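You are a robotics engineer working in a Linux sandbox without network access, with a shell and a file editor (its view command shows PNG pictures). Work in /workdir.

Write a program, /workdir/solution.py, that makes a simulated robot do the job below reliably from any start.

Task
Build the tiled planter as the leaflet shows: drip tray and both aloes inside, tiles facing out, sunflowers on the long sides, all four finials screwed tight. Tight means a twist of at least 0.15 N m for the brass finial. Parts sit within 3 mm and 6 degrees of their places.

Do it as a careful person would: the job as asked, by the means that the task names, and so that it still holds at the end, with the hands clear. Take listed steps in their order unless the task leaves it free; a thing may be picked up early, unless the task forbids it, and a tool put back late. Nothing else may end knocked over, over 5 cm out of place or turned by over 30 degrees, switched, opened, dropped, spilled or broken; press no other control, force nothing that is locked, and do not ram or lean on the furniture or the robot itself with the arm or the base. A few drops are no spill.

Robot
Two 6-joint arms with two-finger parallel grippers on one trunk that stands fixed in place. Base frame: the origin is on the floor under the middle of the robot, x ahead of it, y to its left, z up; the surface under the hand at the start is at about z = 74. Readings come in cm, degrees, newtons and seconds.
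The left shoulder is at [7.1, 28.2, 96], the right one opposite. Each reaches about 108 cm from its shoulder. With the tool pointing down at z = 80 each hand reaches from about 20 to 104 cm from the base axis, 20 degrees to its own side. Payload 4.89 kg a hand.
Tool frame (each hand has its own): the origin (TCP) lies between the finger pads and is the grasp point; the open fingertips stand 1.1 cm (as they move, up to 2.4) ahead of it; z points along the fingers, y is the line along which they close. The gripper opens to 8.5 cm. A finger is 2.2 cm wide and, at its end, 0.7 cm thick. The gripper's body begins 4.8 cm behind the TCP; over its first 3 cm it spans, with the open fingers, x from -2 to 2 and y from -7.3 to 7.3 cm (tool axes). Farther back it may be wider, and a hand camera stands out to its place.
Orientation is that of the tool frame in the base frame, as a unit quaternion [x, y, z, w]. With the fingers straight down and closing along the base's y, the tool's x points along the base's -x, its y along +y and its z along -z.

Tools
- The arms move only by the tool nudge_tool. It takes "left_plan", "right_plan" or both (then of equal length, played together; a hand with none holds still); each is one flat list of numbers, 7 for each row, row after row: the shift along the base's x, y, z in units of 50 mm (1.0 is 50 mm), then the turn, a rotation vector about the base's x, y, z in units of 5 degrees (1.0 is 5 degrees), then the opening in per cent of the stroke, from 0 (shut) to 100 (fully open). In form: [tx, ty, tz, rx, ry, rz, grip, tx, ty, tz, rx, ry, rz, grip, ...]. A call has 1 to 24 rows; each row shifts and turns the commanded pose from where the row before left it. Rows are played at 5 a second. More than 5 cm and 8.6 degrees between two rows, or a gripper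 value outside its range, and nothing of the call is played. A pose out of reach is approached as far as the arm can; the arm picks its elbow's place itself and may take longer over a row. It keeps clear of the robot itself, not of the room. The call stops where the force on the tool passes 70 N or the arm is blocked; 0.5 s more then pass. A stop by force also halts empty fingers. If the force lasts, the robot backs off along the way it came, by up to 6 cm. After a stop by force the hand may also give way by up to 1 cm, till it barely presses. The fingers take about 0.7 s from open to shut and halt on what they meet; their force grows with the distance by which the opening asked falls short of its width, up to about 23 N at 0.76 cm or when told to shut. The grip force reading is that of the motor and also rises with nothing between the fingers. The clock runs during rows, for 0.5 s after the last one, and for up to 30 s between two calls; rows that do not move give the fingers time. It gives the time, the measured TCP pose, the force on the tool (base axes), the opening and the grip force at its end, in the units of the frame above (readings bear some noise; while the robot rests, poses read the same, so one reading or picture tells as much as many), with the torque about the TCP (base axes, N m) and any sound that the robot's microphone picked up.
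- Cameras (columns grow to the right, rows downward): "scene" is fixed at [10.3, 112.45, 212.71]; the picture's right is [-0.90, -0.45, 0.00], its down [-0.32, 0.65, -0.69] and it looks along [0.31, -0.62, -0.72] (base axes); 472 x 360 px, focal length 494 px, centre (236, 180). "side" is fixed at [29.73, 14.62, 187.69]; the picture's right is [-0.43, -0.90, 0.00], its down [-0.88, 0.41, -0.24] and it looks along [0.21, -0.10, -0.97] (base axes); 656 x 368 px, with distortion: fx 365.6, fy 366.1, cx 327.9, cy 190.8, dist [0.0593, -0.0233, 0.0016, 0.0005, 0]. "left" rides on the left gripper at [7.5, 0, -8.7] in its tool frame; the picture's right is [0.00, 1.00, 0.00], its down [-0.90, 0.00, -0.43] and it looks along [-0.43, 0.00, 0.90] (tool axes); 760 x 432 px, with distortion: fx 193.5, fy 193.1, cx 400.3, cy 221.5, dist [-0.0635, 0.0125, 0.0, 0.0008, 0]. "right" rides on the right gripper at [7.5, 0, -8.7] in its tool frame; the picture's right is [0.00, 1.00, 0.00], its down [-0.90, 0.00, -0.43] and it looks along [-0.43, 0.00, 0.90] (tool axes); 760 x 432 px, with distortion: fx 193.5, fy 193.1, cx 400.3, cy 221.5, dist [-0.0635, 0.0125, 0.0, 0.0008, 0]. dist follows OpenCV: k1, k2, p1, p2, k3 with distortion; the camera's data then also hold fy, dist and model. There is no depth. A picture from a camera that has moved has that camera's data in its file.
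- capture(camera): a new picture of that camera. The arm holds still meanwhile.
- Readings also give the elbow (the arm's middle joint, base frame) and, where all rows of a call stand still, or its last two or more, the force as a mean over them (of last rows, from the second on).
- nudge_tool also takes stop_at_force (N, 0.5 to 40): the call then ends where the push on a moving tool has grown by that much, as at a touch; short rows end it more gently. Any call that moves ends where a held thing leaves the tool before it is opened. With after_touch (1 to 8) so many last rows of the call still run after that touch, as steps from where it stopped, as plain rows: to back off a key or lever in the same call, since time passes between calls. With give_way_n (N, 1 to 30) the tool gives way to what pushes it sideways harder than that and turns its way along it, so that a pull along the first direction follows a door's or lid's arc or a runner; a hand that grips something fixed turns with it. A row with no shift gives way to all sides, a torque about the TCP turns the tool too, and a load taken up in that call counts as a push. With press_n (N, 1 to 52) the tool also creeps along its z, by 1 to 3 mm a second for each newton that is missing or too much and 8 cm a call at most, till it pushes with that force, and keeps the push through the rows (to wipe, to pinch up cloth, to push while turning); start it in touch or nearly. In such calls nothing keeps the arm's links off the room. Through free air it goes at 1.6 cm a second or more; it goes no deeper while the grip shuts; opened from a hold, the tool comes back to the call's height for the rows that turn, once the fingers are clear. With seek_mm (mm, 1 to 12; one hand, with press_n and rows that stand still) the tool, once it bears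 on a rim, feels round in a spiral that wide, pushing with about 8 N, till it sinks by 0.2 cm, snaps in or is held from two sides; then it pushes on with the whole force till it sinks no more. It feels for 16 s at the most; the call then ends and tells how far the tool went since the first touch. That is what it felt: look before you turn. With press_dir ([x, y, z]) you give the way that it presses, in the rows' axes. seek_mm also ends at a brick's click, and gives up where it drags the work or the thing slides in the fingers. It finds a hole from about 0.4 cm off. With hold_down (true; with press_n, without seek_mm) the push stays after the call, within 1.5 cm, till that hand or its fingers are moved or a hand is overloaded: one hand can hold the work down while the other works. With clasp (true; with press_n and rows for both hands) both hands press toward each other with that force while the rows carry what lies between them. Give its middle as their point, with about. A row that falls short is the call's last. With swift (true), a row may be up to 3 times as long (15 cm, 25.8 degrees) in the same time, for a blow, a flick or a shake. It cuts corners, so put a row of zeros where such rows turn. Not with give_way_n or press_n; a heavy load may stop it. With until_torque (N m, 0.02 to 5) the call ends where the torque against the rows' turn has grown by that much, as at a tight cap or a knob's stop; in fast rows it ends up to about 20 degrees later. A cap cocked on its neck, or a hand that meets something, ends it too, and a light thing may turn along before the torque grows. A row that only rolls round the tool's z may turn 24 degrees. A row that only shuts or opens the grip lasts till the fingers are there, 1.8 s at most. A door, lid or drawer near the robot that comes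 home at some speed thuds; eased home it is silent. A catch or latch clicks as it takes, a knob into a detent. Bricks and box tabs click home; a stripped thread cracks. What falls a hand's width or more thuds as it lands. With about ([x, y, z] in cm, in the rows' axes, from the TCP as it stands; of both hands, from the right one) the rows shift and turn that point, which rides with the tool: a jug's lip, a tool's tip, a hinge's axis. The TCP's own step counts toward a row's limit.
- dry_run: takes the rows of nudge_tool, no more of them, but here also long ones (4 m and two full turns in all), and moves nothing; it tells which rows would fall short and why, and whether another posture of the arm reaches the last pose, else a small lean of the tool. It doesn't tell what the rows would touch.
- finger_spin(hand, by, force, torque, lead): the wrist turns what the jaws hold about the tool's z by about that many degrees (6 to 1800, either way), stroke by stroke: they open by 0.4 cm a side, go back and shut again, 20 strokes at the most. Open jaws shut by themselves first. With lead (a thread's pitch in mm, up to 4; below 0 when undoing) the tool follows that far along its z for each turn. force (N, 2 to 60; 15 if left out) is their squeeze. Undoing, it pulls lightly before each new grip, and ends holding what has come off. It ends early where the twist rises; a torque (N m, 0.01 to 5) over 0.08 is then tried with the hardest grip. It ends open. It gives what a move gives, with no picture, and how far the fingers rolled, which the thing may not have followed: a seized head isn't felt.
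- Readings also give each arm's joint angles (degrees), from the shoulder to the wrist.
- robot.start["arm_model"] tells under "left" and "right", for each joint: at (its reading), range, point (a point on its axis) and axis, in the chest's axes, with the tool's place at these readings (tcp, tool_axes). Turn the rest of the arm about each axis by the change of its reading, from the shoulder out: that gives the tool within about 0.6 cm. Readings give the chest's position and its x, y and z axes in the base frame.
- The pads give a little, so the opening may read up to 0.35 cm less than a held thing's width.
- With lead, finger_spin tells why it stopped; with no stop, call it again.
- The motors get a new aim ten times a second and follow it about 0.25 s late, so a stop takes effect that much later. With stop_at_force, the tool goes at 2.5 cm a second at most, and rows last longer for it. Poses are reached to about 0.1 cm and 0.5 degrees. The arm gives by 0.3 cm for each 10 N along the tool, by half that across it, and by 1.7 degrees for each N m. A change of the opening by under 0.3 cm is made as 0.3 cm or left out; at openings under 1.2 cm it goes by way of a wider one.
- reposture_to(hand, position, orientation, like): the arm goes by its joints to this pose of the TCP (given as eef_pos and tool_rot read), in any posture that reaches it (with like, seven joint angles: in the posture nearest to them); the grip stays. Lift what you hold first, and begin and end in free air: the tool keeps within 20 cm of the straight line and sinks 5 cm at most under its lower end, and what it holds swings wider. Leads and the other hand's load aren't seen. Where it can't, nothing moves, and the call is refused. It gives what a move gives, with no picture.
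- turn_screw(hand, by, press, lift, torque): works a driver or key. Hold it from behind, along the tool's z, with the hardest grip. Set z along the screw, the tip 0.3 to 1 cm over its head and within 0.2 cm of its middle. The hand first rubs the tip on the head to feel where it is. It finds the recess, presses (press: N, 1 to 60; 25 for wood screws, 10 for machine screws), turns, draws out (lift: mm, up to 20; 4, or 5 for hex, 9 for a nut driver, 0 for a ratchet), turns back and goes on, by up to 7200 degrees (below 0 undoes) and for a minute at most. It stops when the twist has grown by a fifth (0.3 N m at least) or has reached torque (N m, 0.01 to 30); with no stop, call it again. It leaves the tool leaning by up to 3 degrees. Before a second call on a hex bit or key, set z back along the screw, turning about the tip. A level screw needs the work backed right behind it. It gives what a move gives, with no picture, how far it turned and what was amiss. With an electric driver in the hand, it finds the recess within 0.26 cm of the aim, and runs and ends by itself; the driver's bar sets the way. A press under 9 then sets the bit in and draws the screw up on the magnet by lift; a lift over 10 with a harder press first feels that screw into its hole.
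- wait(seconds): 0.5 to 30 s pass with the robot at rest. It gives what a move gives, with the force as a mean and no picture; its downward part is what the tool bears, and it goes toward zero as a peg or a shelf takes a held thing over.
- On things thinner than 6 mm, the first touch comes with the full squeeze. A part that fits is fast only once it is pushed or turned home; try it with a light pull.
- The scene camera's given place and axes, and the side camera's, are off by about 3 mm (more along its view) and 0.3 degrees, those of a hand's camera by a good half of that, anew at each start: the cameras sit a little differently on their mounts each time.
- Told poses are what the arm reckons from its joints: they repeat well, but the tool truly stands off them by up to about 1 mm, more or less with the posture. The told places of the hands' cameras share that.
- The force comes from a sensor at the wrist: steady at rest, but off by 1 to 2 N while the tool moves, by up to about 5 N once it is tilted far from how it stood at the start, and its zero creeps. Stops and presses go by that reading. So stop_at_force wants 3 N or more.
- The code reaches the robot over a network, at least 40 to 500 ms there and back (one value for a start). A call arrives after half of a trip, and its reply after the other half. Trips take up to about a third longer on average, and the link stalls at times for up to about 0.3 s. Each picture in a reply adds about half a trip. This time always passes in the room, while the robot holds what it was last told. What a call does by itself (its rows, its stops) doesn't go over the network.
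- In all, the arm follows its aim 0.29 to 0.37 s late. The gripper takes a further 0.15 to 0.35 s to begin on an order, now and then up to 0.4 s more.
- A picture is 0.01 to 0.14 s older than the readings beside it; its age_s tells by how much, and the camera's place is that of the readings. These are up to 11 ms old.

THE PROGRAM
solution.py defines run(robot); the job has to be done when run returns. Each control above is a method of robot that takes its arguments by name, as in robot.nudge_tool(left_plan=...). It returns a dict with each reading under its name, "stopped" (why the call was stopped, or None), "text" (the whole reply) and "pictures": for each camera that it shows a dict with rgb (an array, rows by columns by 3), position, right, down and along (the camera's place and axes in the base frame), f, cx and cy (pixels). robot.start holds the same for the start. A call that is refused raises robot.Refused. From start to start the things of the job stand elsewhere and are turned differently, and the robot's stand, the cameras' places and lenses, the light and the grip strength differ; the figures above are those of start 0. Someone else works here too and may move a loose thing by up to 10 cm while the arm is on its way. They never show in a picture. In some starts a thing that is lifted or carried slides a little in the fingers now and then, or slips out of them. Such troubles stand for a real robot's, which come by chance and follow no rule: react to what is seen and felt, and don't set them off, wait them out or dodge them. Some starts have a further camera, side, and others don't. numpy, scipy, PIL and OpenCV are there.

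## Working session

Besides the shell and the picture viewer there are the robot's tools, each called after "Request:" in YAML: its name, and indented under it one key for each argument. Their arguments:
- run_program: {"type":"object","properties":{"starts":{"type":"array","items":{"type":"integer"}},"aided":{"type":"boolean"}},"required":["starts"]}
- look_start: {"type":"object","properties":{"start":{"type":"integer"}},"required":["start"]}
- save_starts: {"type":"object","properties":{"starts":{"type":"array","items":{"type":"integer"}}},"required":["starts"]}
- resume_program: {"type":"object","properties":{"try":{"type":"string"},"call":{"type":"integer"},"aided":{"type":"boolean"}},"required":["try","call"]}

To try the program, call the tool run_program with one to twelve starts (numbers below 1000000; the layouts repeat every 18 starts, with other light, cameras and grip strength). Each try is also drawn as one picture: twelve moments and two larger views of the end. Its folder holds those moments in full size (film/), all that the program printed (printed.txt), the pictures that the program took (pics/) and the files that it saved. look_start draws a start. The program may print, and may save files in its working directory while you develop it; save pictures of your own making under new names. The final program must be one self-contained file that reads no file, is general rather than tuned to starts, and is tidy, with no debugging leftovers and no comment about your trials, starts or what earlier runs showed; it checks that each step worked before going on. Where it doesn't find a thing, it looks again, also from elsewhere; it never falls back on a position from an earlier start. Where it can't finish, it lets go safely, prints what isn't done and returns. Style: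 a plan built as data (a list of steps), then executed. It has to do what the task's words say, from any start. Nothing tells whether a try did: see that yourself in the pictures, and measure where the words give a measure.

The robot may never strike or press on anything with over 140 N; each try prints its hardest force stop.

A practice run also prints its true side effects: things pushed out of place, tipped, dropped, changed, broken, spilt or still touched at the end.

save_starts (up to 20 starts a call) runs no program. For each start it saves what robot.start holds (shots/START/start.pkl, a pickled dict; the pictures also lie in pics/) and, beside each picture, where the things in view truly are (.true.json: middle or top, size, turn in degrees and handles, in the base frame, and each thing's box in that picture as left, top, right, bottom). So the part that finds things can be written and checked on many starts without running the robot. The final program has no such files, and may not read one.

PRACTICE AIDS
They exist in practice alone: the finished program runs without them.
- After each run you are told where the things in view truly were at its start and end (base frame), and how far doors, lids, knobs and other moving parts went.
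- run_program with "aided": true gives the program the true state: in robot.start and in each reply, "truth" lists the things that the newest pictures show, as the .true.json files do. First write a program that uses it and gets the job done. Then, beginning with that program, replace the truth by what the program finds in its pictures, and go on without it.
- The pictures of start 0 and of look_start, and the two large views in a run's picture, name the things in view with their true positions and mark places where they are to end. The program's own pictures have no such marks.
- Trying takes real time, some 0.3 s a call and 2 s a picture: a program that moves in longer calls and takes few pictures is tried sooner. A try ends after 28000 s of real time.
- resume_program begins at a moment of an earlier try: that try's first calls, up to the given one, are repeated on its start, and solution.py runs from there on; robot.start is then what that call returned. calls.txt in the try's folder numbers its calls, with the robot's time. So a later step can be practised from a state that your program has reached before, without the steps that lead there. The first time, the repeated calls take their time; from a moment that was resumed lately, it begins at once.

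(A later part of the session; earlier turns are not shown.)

View /workdir/v/fleft.png

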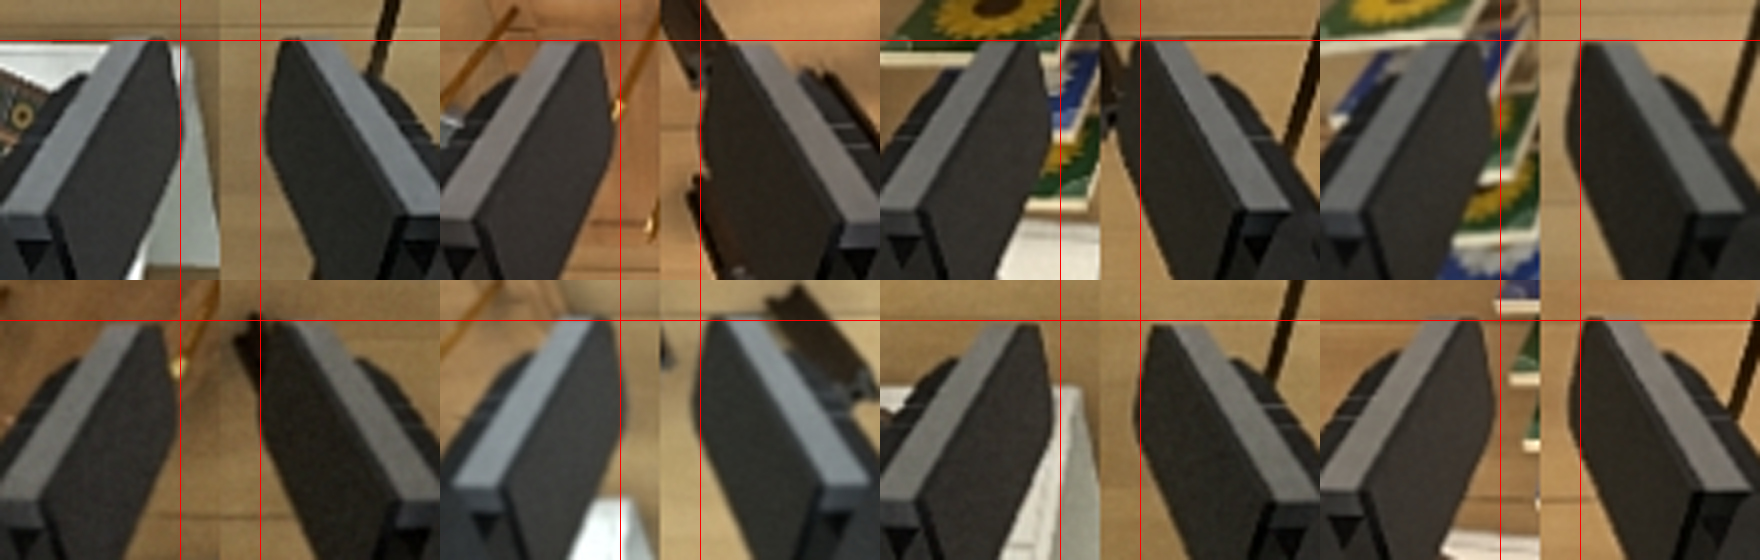

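```bash
cd /workdir; mkdir -p dev; cat > dev/basic.py <<'E'
import numpy as np, time, os, sys, pickle
from scipy.spatial.transform import Rotation as Rot
import cv2

def down(yaw, tilt=0.0):
    R = np.array([[-1.,0,0],[0,1,0],[0,0,-1]])
    return Rot.from_euler('z', yaw, degrees=True).as_matrix() @ R @ Rot.from_euler('y', tilt, degrees=True).as_matrix()

class B:
    def __init__(s, r):
        s.r=r; s.last=r.start; s.n=0; s.g={'left':100,'right':100}; s.shots=[]
    def pose(s,h):
        return np.array(s.last[h+'_eef_pos']), Rot.from_quat(s.last[h+'_tool_rot']).as_matrix()
    def say(s,h,tag=''):
        l=s.last
        print(tag,h,l['time'],l[h+'_eef_pos'],l[h+'_tool_rot'],'F',l[h+'_ft_force'],'M',l[h+'_moment'],'o',l[h+'_opening'],l[h+'_gripper_force'],l['stopped'])
    def go(s,h,p,R=None,g=None,hold=0,step=4,quiet=True,**k):
        if g is not None: s.g[h]=g
        p0,R0=s.pose(h)
        if R is None: R=R0
        d=np.array(p)-p0; w=Rot.from_matrix(R@R0.T).as_rotvec(degrees=True)
        n=int(max(1,np.ceil(np.linalg.norm(d)/step),np.ceil(np.linalg.norm(w)/8)))
        rows=[list(d/n/5)+list(w/n/5)+[s.g[h]]]*n+[[0]*6+[s.g[h]]]*hold
        while rows:
            s.last=s.r.nudge_tool(**{h+'_plan':[float(x) for r in rows[:24] for x in r]},**k); rows=rows[24:]
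            if s.last['stopped']: break
        if not quiet or s.last['stopped']: s.say(h,'go')
    def rel(s,h,d,n=1,hold=0,g=None,w=(0,0,0),**k):
        if g is not None: s.g[h]=g
        rows=[list(np.array(d)/n/5)+list(np.array(w)/n/5)+[s.g[h]]]*n+[[0]*6+[s.g[h]]]*hold
        s.last=s.r.nudge_tool(**{h+'_plan':[float(x) for r in rows for x in r]},**k); s.say(h,'rel%s'%(list(d),))
    def grip(s,h,g,hold=1): s.rel(h,(0,0,0),g=g,hold=hold)
    def wait(s,h,t=0.5):
        s.last=s.r.wait(seconds=t); s.say(h,'wait')
    def shot(s,cam,name):
        r=s.r.capture(camera=cam); p=r['pictures'][cam]
        rec={'name':name,'cam':cam,'pic':p,'read':{k:v for k,v in s.last.items() if k not in('pictures','text')},'truth':r.get('truth')}
        pickle.dump(rec,open(f'{s.n:03d}_{name}.pkl','wb')); s.n+=1
        return r
E
cat > solution.py <<'E'
import sys; sys.path.insert(0,'/workdir/dev')
from basic import *
def run(robot):
    b=B(robot); h='left'
    b.go('right',[60,-45,105],down(0))
    b.go(h,[68.5,-3,96],down(0),quiet=False)
    b.wait(h); b.wait(h)
    for d in [(0,0,0),(0.03,0,0),(0.03,0,0),(0.03,0,0),(-0.03,0,0),(-0.03,0,0),(0,0.05,0),(0,0.05,0),(0,-0.05,0),(0,0,-.05),(0,0,0),(0.1,0.1,0.1),(0,0,0)]:
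        b.rel(h,d)
    b.wait(h)
    for w in [(0,0,.3),(0,0,.3),(0.2,0,0),(0,.2,0)]: b.rel(h,(0,0,0),w=w)
    def view(p,yaw,name,tilt=0):
        b.go(h,p,down(yaw,tilt),hold=2); b.shot(h,name)
    for y in (0,-80,-160): view([68.5,-3,96],y,'base')
    for y in (-160,-80,0,80,160): view([68.5,-3,89],y,'base')
    b.go(h,[68.5,-3,95],down(90)); b.go(h,[68.5,-3,95],down(0))
    view([62,-3,89],0,'base'); view([76,-3,89],0,'base'); view([72,-12,89],0,'base');view([72,6,89],0,'base')
    b.go(h,[56,1,92]); view([56,1,78.5],0,'baselow'); view([53,1,78.5],0,'fin'); view([53,1,78.5],25,'fin')
    view([52,1,84],0,'fin');view([52,1,84],70,'fin');b.go(h,[52,1,90]);view([52,1,90],-70,'fin')
    b.go(h,[57,29,92],down(0))
    for y in (0,80,160): view([57.1,29.1,85],y,'post')
    b.go(h,[57,29,88],down(80)); view([57.1,29.1,85],-40,'post')
    view([60,17.4,85],0,'tile'); view([60,17.4,85],-84,'tile'); view([64,22,85],-84,'tile');view([70,22,85],-84,'tile'); view([64,17.8,87],0,'tile')
    view([64,17.8,87],96,'tile'); b.go(h,[64,17.8,95],down(0))
    # the other gripper
    b.go(h,[62,20,104],down(0))
    b.go('right',[62,-12,100],down(0)); b.shot(h,'grip')
    b.go(h,[62,20,104],down(-90));  b.go(h,[62,12,104],down(-90,-60),hold=2); b.shot(h,'grip')
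    b.go('right',[62,-12,100],down(90),hold=2); b.shot(h,'grip')
    for g in (60,30,8,0):
        b.grip('right',g,3); b.shot(h,'grip%d'%g); b.shot('right','own%d'%g)
    b.go('right',[62,-12,100],down(0),hold=2); b.shot(h,'grip')
    b.go('right',[62,-12,100],down(-90),hold=2); b.shot(h,'grip')
    b.go('right',[50,-62,112],down(0),g=100)
    b.go(h,[62,12,104],down(-90)); b.go(h,[62,0,100],down(0))
    b.go(h,[66,-29.3,96]); view([66,-29.3,82],0,'tray'); view([70,-29.3,82],0,'tray');b.go(h,[66,-29.3,90]); view([63,-29.3,90],90,'tray'); view([63,-29.3,82],90,'tray'); view([63,-29.3,82],150,'tray')
    b.go(h,[63,-29.3,92],down(90)); b.go(h,[63,-29.3,92],down(0))
    view([57,-31.4,90],0,'aloe'); view([57,-22,90],0,'aloe'); view([55,-22,88],80,'aloe'); b.go(h,[55,-22,95],down(0))
    b.go(h,[80,-38,92]); view([80,-38,88],0,'frame'); view([82,-38,82],0,'frame'); view([78,-38,82],70,'frame'); view([78,-36,82],-60,'frame')
    print(b.last['text'])
    b.go(h,[78,-36,100],down(0))
E
```

```text
(no output)
```

Request:
run_program:
  starts: [0]

```text
start 0: the program ran to its end; ended at 210 s after 143 calls; force stops 0; side effects: none; picture: runs/003_start0/film.png
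truly, at the start (base frame, cm): planter base middle [68.5, -3.0, 80.1], turned -90.0 degrees; grooved post middle [69.4, 32.1, 78.1], turned 118.0 degrees; grooved post middle [57.1, 29.1, 78.1], turned 50.0 degrees; grooved post middle [82.3, 28.1, 78.1], turned -57.0 degrees; grooved post middle [56.0, 37.3, 78.1], turned -89.0 degrees; grooved post middle [48.8, 29.6, 78.1], turned 71.0 degrees; grooved post middle [72.6, 27.1, 78.1], turned 154.0 degrees; sunflower tile middle [55.0, 16.9, 78.6], turned -84.0 degrees; sunflower tile middle [63.0, 17.7, 78.6], turned -84.0 degrees; sunflower tile middle [67.0, 18.1, 78.6], turned -84.0 degrees; sunflower tile middle [74.9, 19.0, 78.6], turned -84.0 degrees; daisy tile middle [59.0, 17.3, 78.6], turned -84.0 degrees; daisy tile middle [70.9, 18.6, 78.6], turned -84.0 degrees; zinc drip tray middle [62.7, -29.3, 75.7], turned -88.0 degrees; potted aloe middle [51.7, -31.4, 80.4], turned -41.0 degrees; potted aloe middle [53.4, -13.0, 80.4], turned 91.0 degrees
truly, at the end (base frame, cm): planter base middle [68.5, -3.0, 80.1], turned -90.0 degrees; grooved post middle [69.4, 32.1, 78.1], turned 118.0 degrees; grooved post middle [57.1, 29.1, 78.1], turned 50.0 degrees; grooved post middle [82.3, 28.1, 78.1], turned -57.0 degrees; grooved post middle [56.0, 37.3, 78.1], turned -89.0 degrees; grooved post middle [48.8, 29.6, 78.1], turned 71.0 degrees; grooved post middle [72.6, 27.1, 78.1], turned 154.0 degrees; sunflower tile middle [55.0, 16.9, 78.6], turned -84.0 degrees; sunflower tile middle [63.0, 17.7, 78.6], turned -84.0 degrees; sunflower tile middle [67.0, 18.1, 78.6], turned -84.0 degrees; sunflower tile middle [74.9, 19.0, 78.6], turned -84.0 degrees; daisy tile middle [59.0, 17.3, 78.6], turned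 -84.0 degrees; daisy tile middle [70.9, 18.6, 78.6], turned -84.0 degrees; zinc drip tray middle [62.7, -29.3, 75.7], turned -88.0 degrees; potted aloe middle [51.7, -31.4, 80.4], turned -41.0 degrees; potted aloe middle [53.4, -13.0, 80.4], turned 91.0 degrees
0.2, -0.5, 0.0] M [0.05, -0.04, 0.01] o 8.53 0.1 None
rel[0, 0, 0] left 21.0 [68.58, -2.8, 96.03] [0.0, 1.0, 0.0, 0.0] F [-0.2, -0.6, 0.1] M [0.07, -0.04, 0.0] o 8.53 0.1 None
wait left 22.2 [68.58, -2.8, 96.03] [0.0, 1.0, 0.0, 0.0] F [-0.5, -0.5, 0.0] M [0.05, -0.08, -0.01] o 8.53 0.1 None
rel[0, 0, 0] left 23.2 [68.58, -2.8, 96.03] [0.0, 1.0, 0.0, 0.0] F [-0.3, -0.3, -0.1] M [0.03, -0.05, 0.0] o 8.53 0.0 None
rel[0, 0, 0] left 24.3 [68.58, -2.8, 96.03] [-0.004, 1.0, 0.0, 0.0] F [-0.4, -0.4, -0.3] M [0.04, -0.07, 0.0] o 8.53 0.0 None
rel[0, 0, 0] left 25.3 [68.58, -2.8, 96.03] [-0.004, 1.0, 0.0, 0.0] F [-0.2, -0.6, -0.1] M [0.07, -0.03, 0.01] o 8.53 0.0 None
rel[0, 0, 0] left 26.4 [68.58, -2.8, 96.03] [-0.004, 1.0, 0.0, 0.0] F [-0.3, -0.6, -0.2] M [0.07, -0.05, 0.0] o 8.53 0.1 None
rel[0, 0, 0] right 145.0 [61.99, -12.02, 99.93] [-0.706, 0.708, 0.001, -0.001] F [0.3, 0.0, -0.3] M [0.01, 0.04, 0.01] o 5.13 0.0 None
rel[0, 0, 0] right 148.0 [61.99, -12.02, 99.93] [-0.706, 0.708, 0.001, -0.001] F [0.7, 0.3, -0.4] M [-0.05, 0.09, 0.0] o 2.51 0.0 None
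rel[0, 0, 0] right 150.8 [61.99, -12.02, 99.93] [-0.706, 0.708, 0.001, -0.001] F [0.4, 0.0, 0.0] M [-0.01, 0.05, 0.01] o 0.65 0.0 None
rel[0, 0, 0] right 153.5 [61.99, -12.02, 99.93] [-0.706, 0.708, 0.001, -0.001] F [0.3, -0.1, -0.2] M [0.01, 0.04, 0.0] o 0.0 16.2 None
go right 166.3 [52.06, -52.02, 110.06] [0.127, 0.992, 0.0, 0.002] F [0.0, -0.6, 0.6] M [0.09, -0.01, 0.01] o 8.53 0.1 stopped in row 14 (right hand): the arm was blocked (forearm on something outside); the commanded pose is now the measured one
time: 208.9
left_eef_pos: [63.77, -27.4, 93.28]
left_tool_rot: [0.001, 1.0, -0.007, 0.005]
left_ft_force: [-0.3, -0.5, -0.3]
left_moment: [0.06, -0.06, -0.01]
left_opening: 8.53
left_gripper_force: 0.0
left_joint angles: [41.6, 74.3, 0.0, 1.2, 76.5, 89.8, 41.5]
left_elbow: [36.09, 14.28, 107.5]
left hand out of reach, approached as far as the arm can: row 1 (row 1: joint 3 at its end (1 is at the shoulder); short by 2.3 cm and 7.0 degrees)
right_eef_pos: [52.06, -52.01, 110.06]
right_tool_rot: [0.127, 0.992, 0.001, 0.002]
right_ft_force: [0.8, 0.3, -0.3]
right_moment: [-0.05, 0.12, -0.01]
right_opening: 8.53
right_gripper_force: 0.1
right_joint angles: [-28.9, -5.2, 0.0, 101.2, 96.1, 89.9, -14.3]
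right_elbow: [2.9, -39.51, 138.32]
left joints allow a turn about the tool's z of: [210.0, -130.0]
chest position: [0.01, -0.01, 96.0]
chest axes: [[1.0, 0.0, 0.0], [0.0, 1.0, 0.0], [0.0, 0.0, 1.0]]
stops so far: 1
```

```bash
cd /workdir; head -22 runs/003_start0/printed.txt | cut -c1-130; cat > dev/ld.py <<'E'
import pickle,glob,numpy as np,cv2
def load(run,pat='*'):
    return [pickle.load(open(f,'rb')) for f in sorted(glob.glob(f'/workdir/runs/{run}/[0-9][0-9][0-9]_{pat}.pkl'))]
def tile(ims,cols):
    h=max(i.shape[0] for i in ims); w=max(i.shape[1] for i in ims)
    ims=[np.pad(i,((0,h-i.shape[0]),(0,w-i.shape[1]),(0,0))) for i in ims]
    while len(ims)%cols: ims.append(np.zeros_like(ims[0]))
    return np.vstack([np.hstack(ims[i:i+cols]) for i in range(0,len(ims),cols)])
def save(name,im): cv2.imwrite('/workdir/v/'+name+'.png',np.ascontiguousarray(im[:,:,::-1]))
def up(im,s): return cv2.resize(im,None,fx=s,fy=s,interpolation=cv2.INTER_CUBIC)
E
cd dev; python3 -c "
from ld import *
g=load('003_start0','grip*')
print(len(g))
save('a',tile([up(g[i]['pic']['rgb'][0:330,250:550],2) for i in (1,2,4,6,7,8)],3))
for r in load('003_start0'): print(r['name'],r['read']['left_eef_pos'],end='; ')
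"
```

```text
go left 5.1 [68.43, -3.02, 96.01] [0.0, 1.0, 0.001, 0.0] F [-0.4, -0.4, -0.3] M [0.03, -0.07, 0.01] o 8.53 0.1 None
wait left 6.3 [68.44, -2.97, 96.03] [0.0, 1.0, 0.0, 0.0] F [-0.1, -0.2, -0.3] M [0.01, -0.03, 0.02] o 8.53 0.2 None
wait left 7.5 [68.44, -2.97, 96.02] [0.0, 1.0, 0.0, 0.0] F [-0.1, -0.2, 0.0] M [0.01, -0.04, 0.01] o 8.53 0.0 None
rel[0, 0, 0] left 8.6 [68.44, -2.97, 96.02] [0.0, 1.0, 0.0, 0.0] F [0.0, -0.4, -0.1] M [0.04, -0.01, 0.01] o 8.53 0.0 None
rel[0.03, 0, 0] left 9.6 [68.44, -2.97, 96.02] [0.0, 1.0, 0.0, 0.0] F [-0.2, 0.0, 0.1] M [-0.02, -0.05, 0.01] o 8.53 0.1 None
rel[0.03, 0, 0] left 10.6 [68.53, -2.92, 96.03] [0.0, 1.0, 0.0, 0.0] F [-0.1, -0.5, -0.7] M [0.03, -0.02, 0.0] o 8.53 0.1 None
rel[0.03, 0, 0] left 11.7 [68.59, -3.03, 96.03] [0.0, 1.0, 0.0, 0.0] F [-0.4, -0.2, -0.3] M [0.01, -0.07, 0.01] o 8.53 0.0 None
rel[-0.03, 0, 0] left 12.7 [68.59, -3.03, 96.03] [0.0, 1.0, 0.0, 0.0] F [-0.4, -0.3, -0.5] M [0.03, -0.07, 0.01] o 8.53 0.1 None
rel[-0.03, 0, 0] left 13.7 [68.55, -2.94, 96.02] [0.0, 1.0, 0.0, 0.0] F [-0.2, -0.5, -0.5] M [0.06, -0.03, 0.0] o 8.53 0.0 None
rel[0, 0.05, 0] left 14.7 [68.55, -2.94, 96.03] [0.0, 1.0, 0.0, 0.0] F [-0.3, -0.4, -0.4] M [0.04, -0.04, 0.0] o 8.53 0.1 None
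rel[0, 0.05, 0] left 15.8 [68.55, -2.94, 96.03] [0.0, 1.0, 0.0, 0.0] F [-0.2, -0.6, -0.2] M [0.07, -0.02, 0.0] o 8.53 0.0 None
rel[0, -0.05, 0] left 16.8 [68.55, -2.94, 96.03] [0.0, 1.0, 0.0, 0.0] F [-0.2, -0.3, -0.5] M [0.02, -0.03, 0.0] o 8.53 0.0 None
rel[0, 0, -0.05] left 17.8 [68.55, -2.94, 96.03] [0.0, 1.0, 0.0, 0.0] F [-0.2, -0.7, -0.5] M [0.08, -0.03, 0.0] o 8.53 0.0 None
rel[0, 0, 0] left 18.9 [68.55, -2.94, 96.03] [0.0, 1.0, 0.0, 0.0] F [-0.2, -0.4, -0.5] M [0.05, -0.02, 0.0] o 8.53 0.1 None
rel[0.1, 0.1, 0.1] left 19.9 [68.58, -2.79, 96.02] [0.0, 1.0, 0.0, 0.0] F [-0.2, -0.5, 0.0] M [0.05, -0.04, 0.01] o 8.53 0.1 None
rel[0, 0, 0] left 21.0 [68.58, -2.8, 96.03] [0.0, 1.0, 0.0, 0.0] F [-0.2, -0.6, 0.1] M [0.07, -0.04, 0.0] o 8.53 0.1 None
wait left 22.2 [68.58, -2.8, 96.03] [0.0, 1.0, 0.0, 0.0] F [-0.5, -0.5, 0.0] M [0.05, -0.08, -0.01] o 8.53 0.1 None
rel[0, 0, 0] left 23.2 [68.58, -2.8, 96.03] [0.0, 1.0, 0.0, 0.0] F [-0.3, -0.3, -0.1] M [0.03, -0.05, 0.0] o 8.53 0.0 None
rel[0, 0, 0] left 24.3 [68.58, -2.8, 96.03] [-0.004, 1.0, 0.0, 0.0] F [-0.4, -0.4, -0.3] M [0.04, -0.07, 0.0] o 8.53 0.0 None
rel[0, 0, 0] left 25.3 [68.58, -2.8, 96.03] [-0.004, 1.0, 0.0, 0.0] F [-0.2, -0.6, -0.1] M [0.07, -0.03, 0.01] o 8.53 0.0 None
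rel[0, 0, 0] left 26.4 [68.58, -2.8, 96.03] [-0.004, 1.0, 0.0, 0.0] F [-0.3, -0.6, -0.2] M [0.07, -0.05, 0.0] o 8.53 0.1 None
rel[0, 0, 0] right 145.0 [61.99, -12.02, 99.93] [-0.706, 0.708, 0.001, -0.001] F [0.3, 0.0, -0.3] M [0.01, 0.04, 0.01] o 5.13 0.0 
9
base [68.51, -3.04, 96.07]; base [68.53, -3.08, 96.0]; base [68.52, -2.95, 95.93]; base [68.51, -2.96, 88.97]; base [68.5, -2.98, 88.99]; base [68.51, -2.98, 89.0]; base [68.5, -3.0, 88.96]; base [68.65, -2.78, 88.99]; base [62.02, -3.01, 88.95]; base [75.95, -2.96, 88.98]; base [72.02, -12.04, 89.06]; base [71.99, 6.06, 88.96]; baselow [56.07, 0.97, 78.54]; fin [52.96, 1.01, 78.48]; fin [52.97, 1.01, 78.48]; fin [52.06, 1.04, 83.99]; fin [51.98, 1.01, 83.96]; fin [51.97, 0.98, 90.04]; post [57.04, 29.09, 85.04]; post [57.13, 29.09, 85.05]; post [57.13, 29.09, 85.05]; post [57.01, 29.15, 85.0]; tile [60.07, 17.36, 84.97]; tile [59.95, 17.39, 84.98]; tile [63.95, 22.03, 84.98]; tile [70.02, 21.96, 85.03]; tile [63.95, 17.76, 87.03]; tile [63.95, 17.76, 87.03]; grip [62.02, 19.98, 103.98]; grip [62.04, 12.02, 104.02]; grip [62.03, 12.02, 104.01]; grip60 [62.03, 12.02, 104.01]; own60 [62.03, 12.02, 104.01]; grip30 [62.03, 12.02, 104.01]; own30 [62.03, 12.02, 104.01]; grip8 [62.03, 12.02, 104.01]; own8 [62.03, 12.02, 104.01]; grip0 [62.03, 12.02, 104.01]; own0 [62.03, 12.02, 104.01]; grip [62.03, 12.02, 104.01]; grip [62.03, 12.02, 104.01]; tray [65.61, -27.25, 87.45]; tray [65.74, -27.29, 87.09]; tray [63.86, -28.43, 88.95]; tray [62.97, -29.33, 82.02]; tray [63.09, -29.19, 82.03]; aloe [56.91, -31.38, 90.07]; aloe [57.05, -22.03, 89.98]; aloe [55.08, -22.01, 88.02]; frame [63.34, -27.29, 93.81]; frame [63.52, -27.31, 93.61]; frame [63.66, -27.38, 93.57]; frame [63.77, -27.4, 93.28]; 
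```

View /workdir/v/a.png

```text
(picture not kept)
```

```bash
cd /workdir
cat > dev/geo.py <<'E'
import numpy as np,cv2
from scipy.spatial.transform import Rotation as Rot
from ld import *
class V:
    def __init__(s,p,corr=np.zeros(6)):
        s.rgb=p['rgb']; s.p=p
        R=np.array([p['right'],p['down'],p['along']]).T; u,_,vt=np.linalg.svd(R); s.R0=u@vt; s.t0=np.array(p['position'],float)
        s.set(corr)
    def set(s,c):
        s.t=s.t0+s.R0@c[:3]; s.R=s.R0@Rot.from_rotvec(c[3:]).as_matrix()
    def proj(s,P):
        q=(P-s.t)@s.R; z=np.maximum(q[...,2],1e-3); x=q[...,0]/z; y=q[...,1]/z
        k1,k2,p1,p2,k3=s.p.get('dist',[0]*5); r=x*x+y*y; d=1+r*(k1+r*(k2+r*k3))
        return np.stack([s.p['f']*(x*d+2*p1*x*y+p2*(r+2*x*x))+s.p['cx']-.5,s.p.get('fy',s.p['f'])*(y*d+p1*(r+2*y*y)+2*p2*x*y)+s.p['cy']-.5],-1)
def ortho(v,o,ex,ey,wx,wy,res,grid=1.0):
    a=np.arange(wx[0],wx[1],res); b=np.arange(wy[1],wy[0],-res)
    P=np.array(o)+a[None,:,None]*np.array(ex,float)+b[:,None,None]*np.array(ey,float)
    uv=v.proj(P).astype(np.float32)
    im=cv2.remap(v.rgb,uv[...,0],uv[...,1],cv2.INTER_CUBIC)
    if grid:
        for x in np.arange(np.ceil(wx[0]/grid)*grid,wx[1],grid):
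            for y in np.arange(np.ceil(wy[0]/grid)*grid,wy[1],grid):
                c=(int(round((x-wx[0])/res)),int(round((wy[1]-y)/res)))
                cv2.circle(im,c,1,(255,0,0) if abs(x)<1e-6 or abs(y)<1e-6 else (0,255,255) if round(x/grid)%5==0 or round(y/grid)%5==0 else (0,0,255),-1)
    return im
E
cd dev; python3 -c "
from geo import *
g=load('003_start0','grip*')
ims=[]
for i in (1,2,4,6):
    v=V(g[i]['pic']); im=ortho(v,g[i]['read']['right_eef_pos'],[1,0,0],[0,0,1],(-11,9),(-3,18),0.045)
    ims.append((np.clip((im/255.)**.6,0,1)*255).astype(np.uint8))
save('a',tile(ims,4))
g=load('003_start0','base*')
ims=[ortho(V(g[i]['pic']),[68.5,-3,75.5],[0,-1,0],[1,0,0],(-13,13),(-8,8),0.03) for i in (5,6,12,8)]
save('b',tile(ims,2))
"
```

```text
(no output)
```

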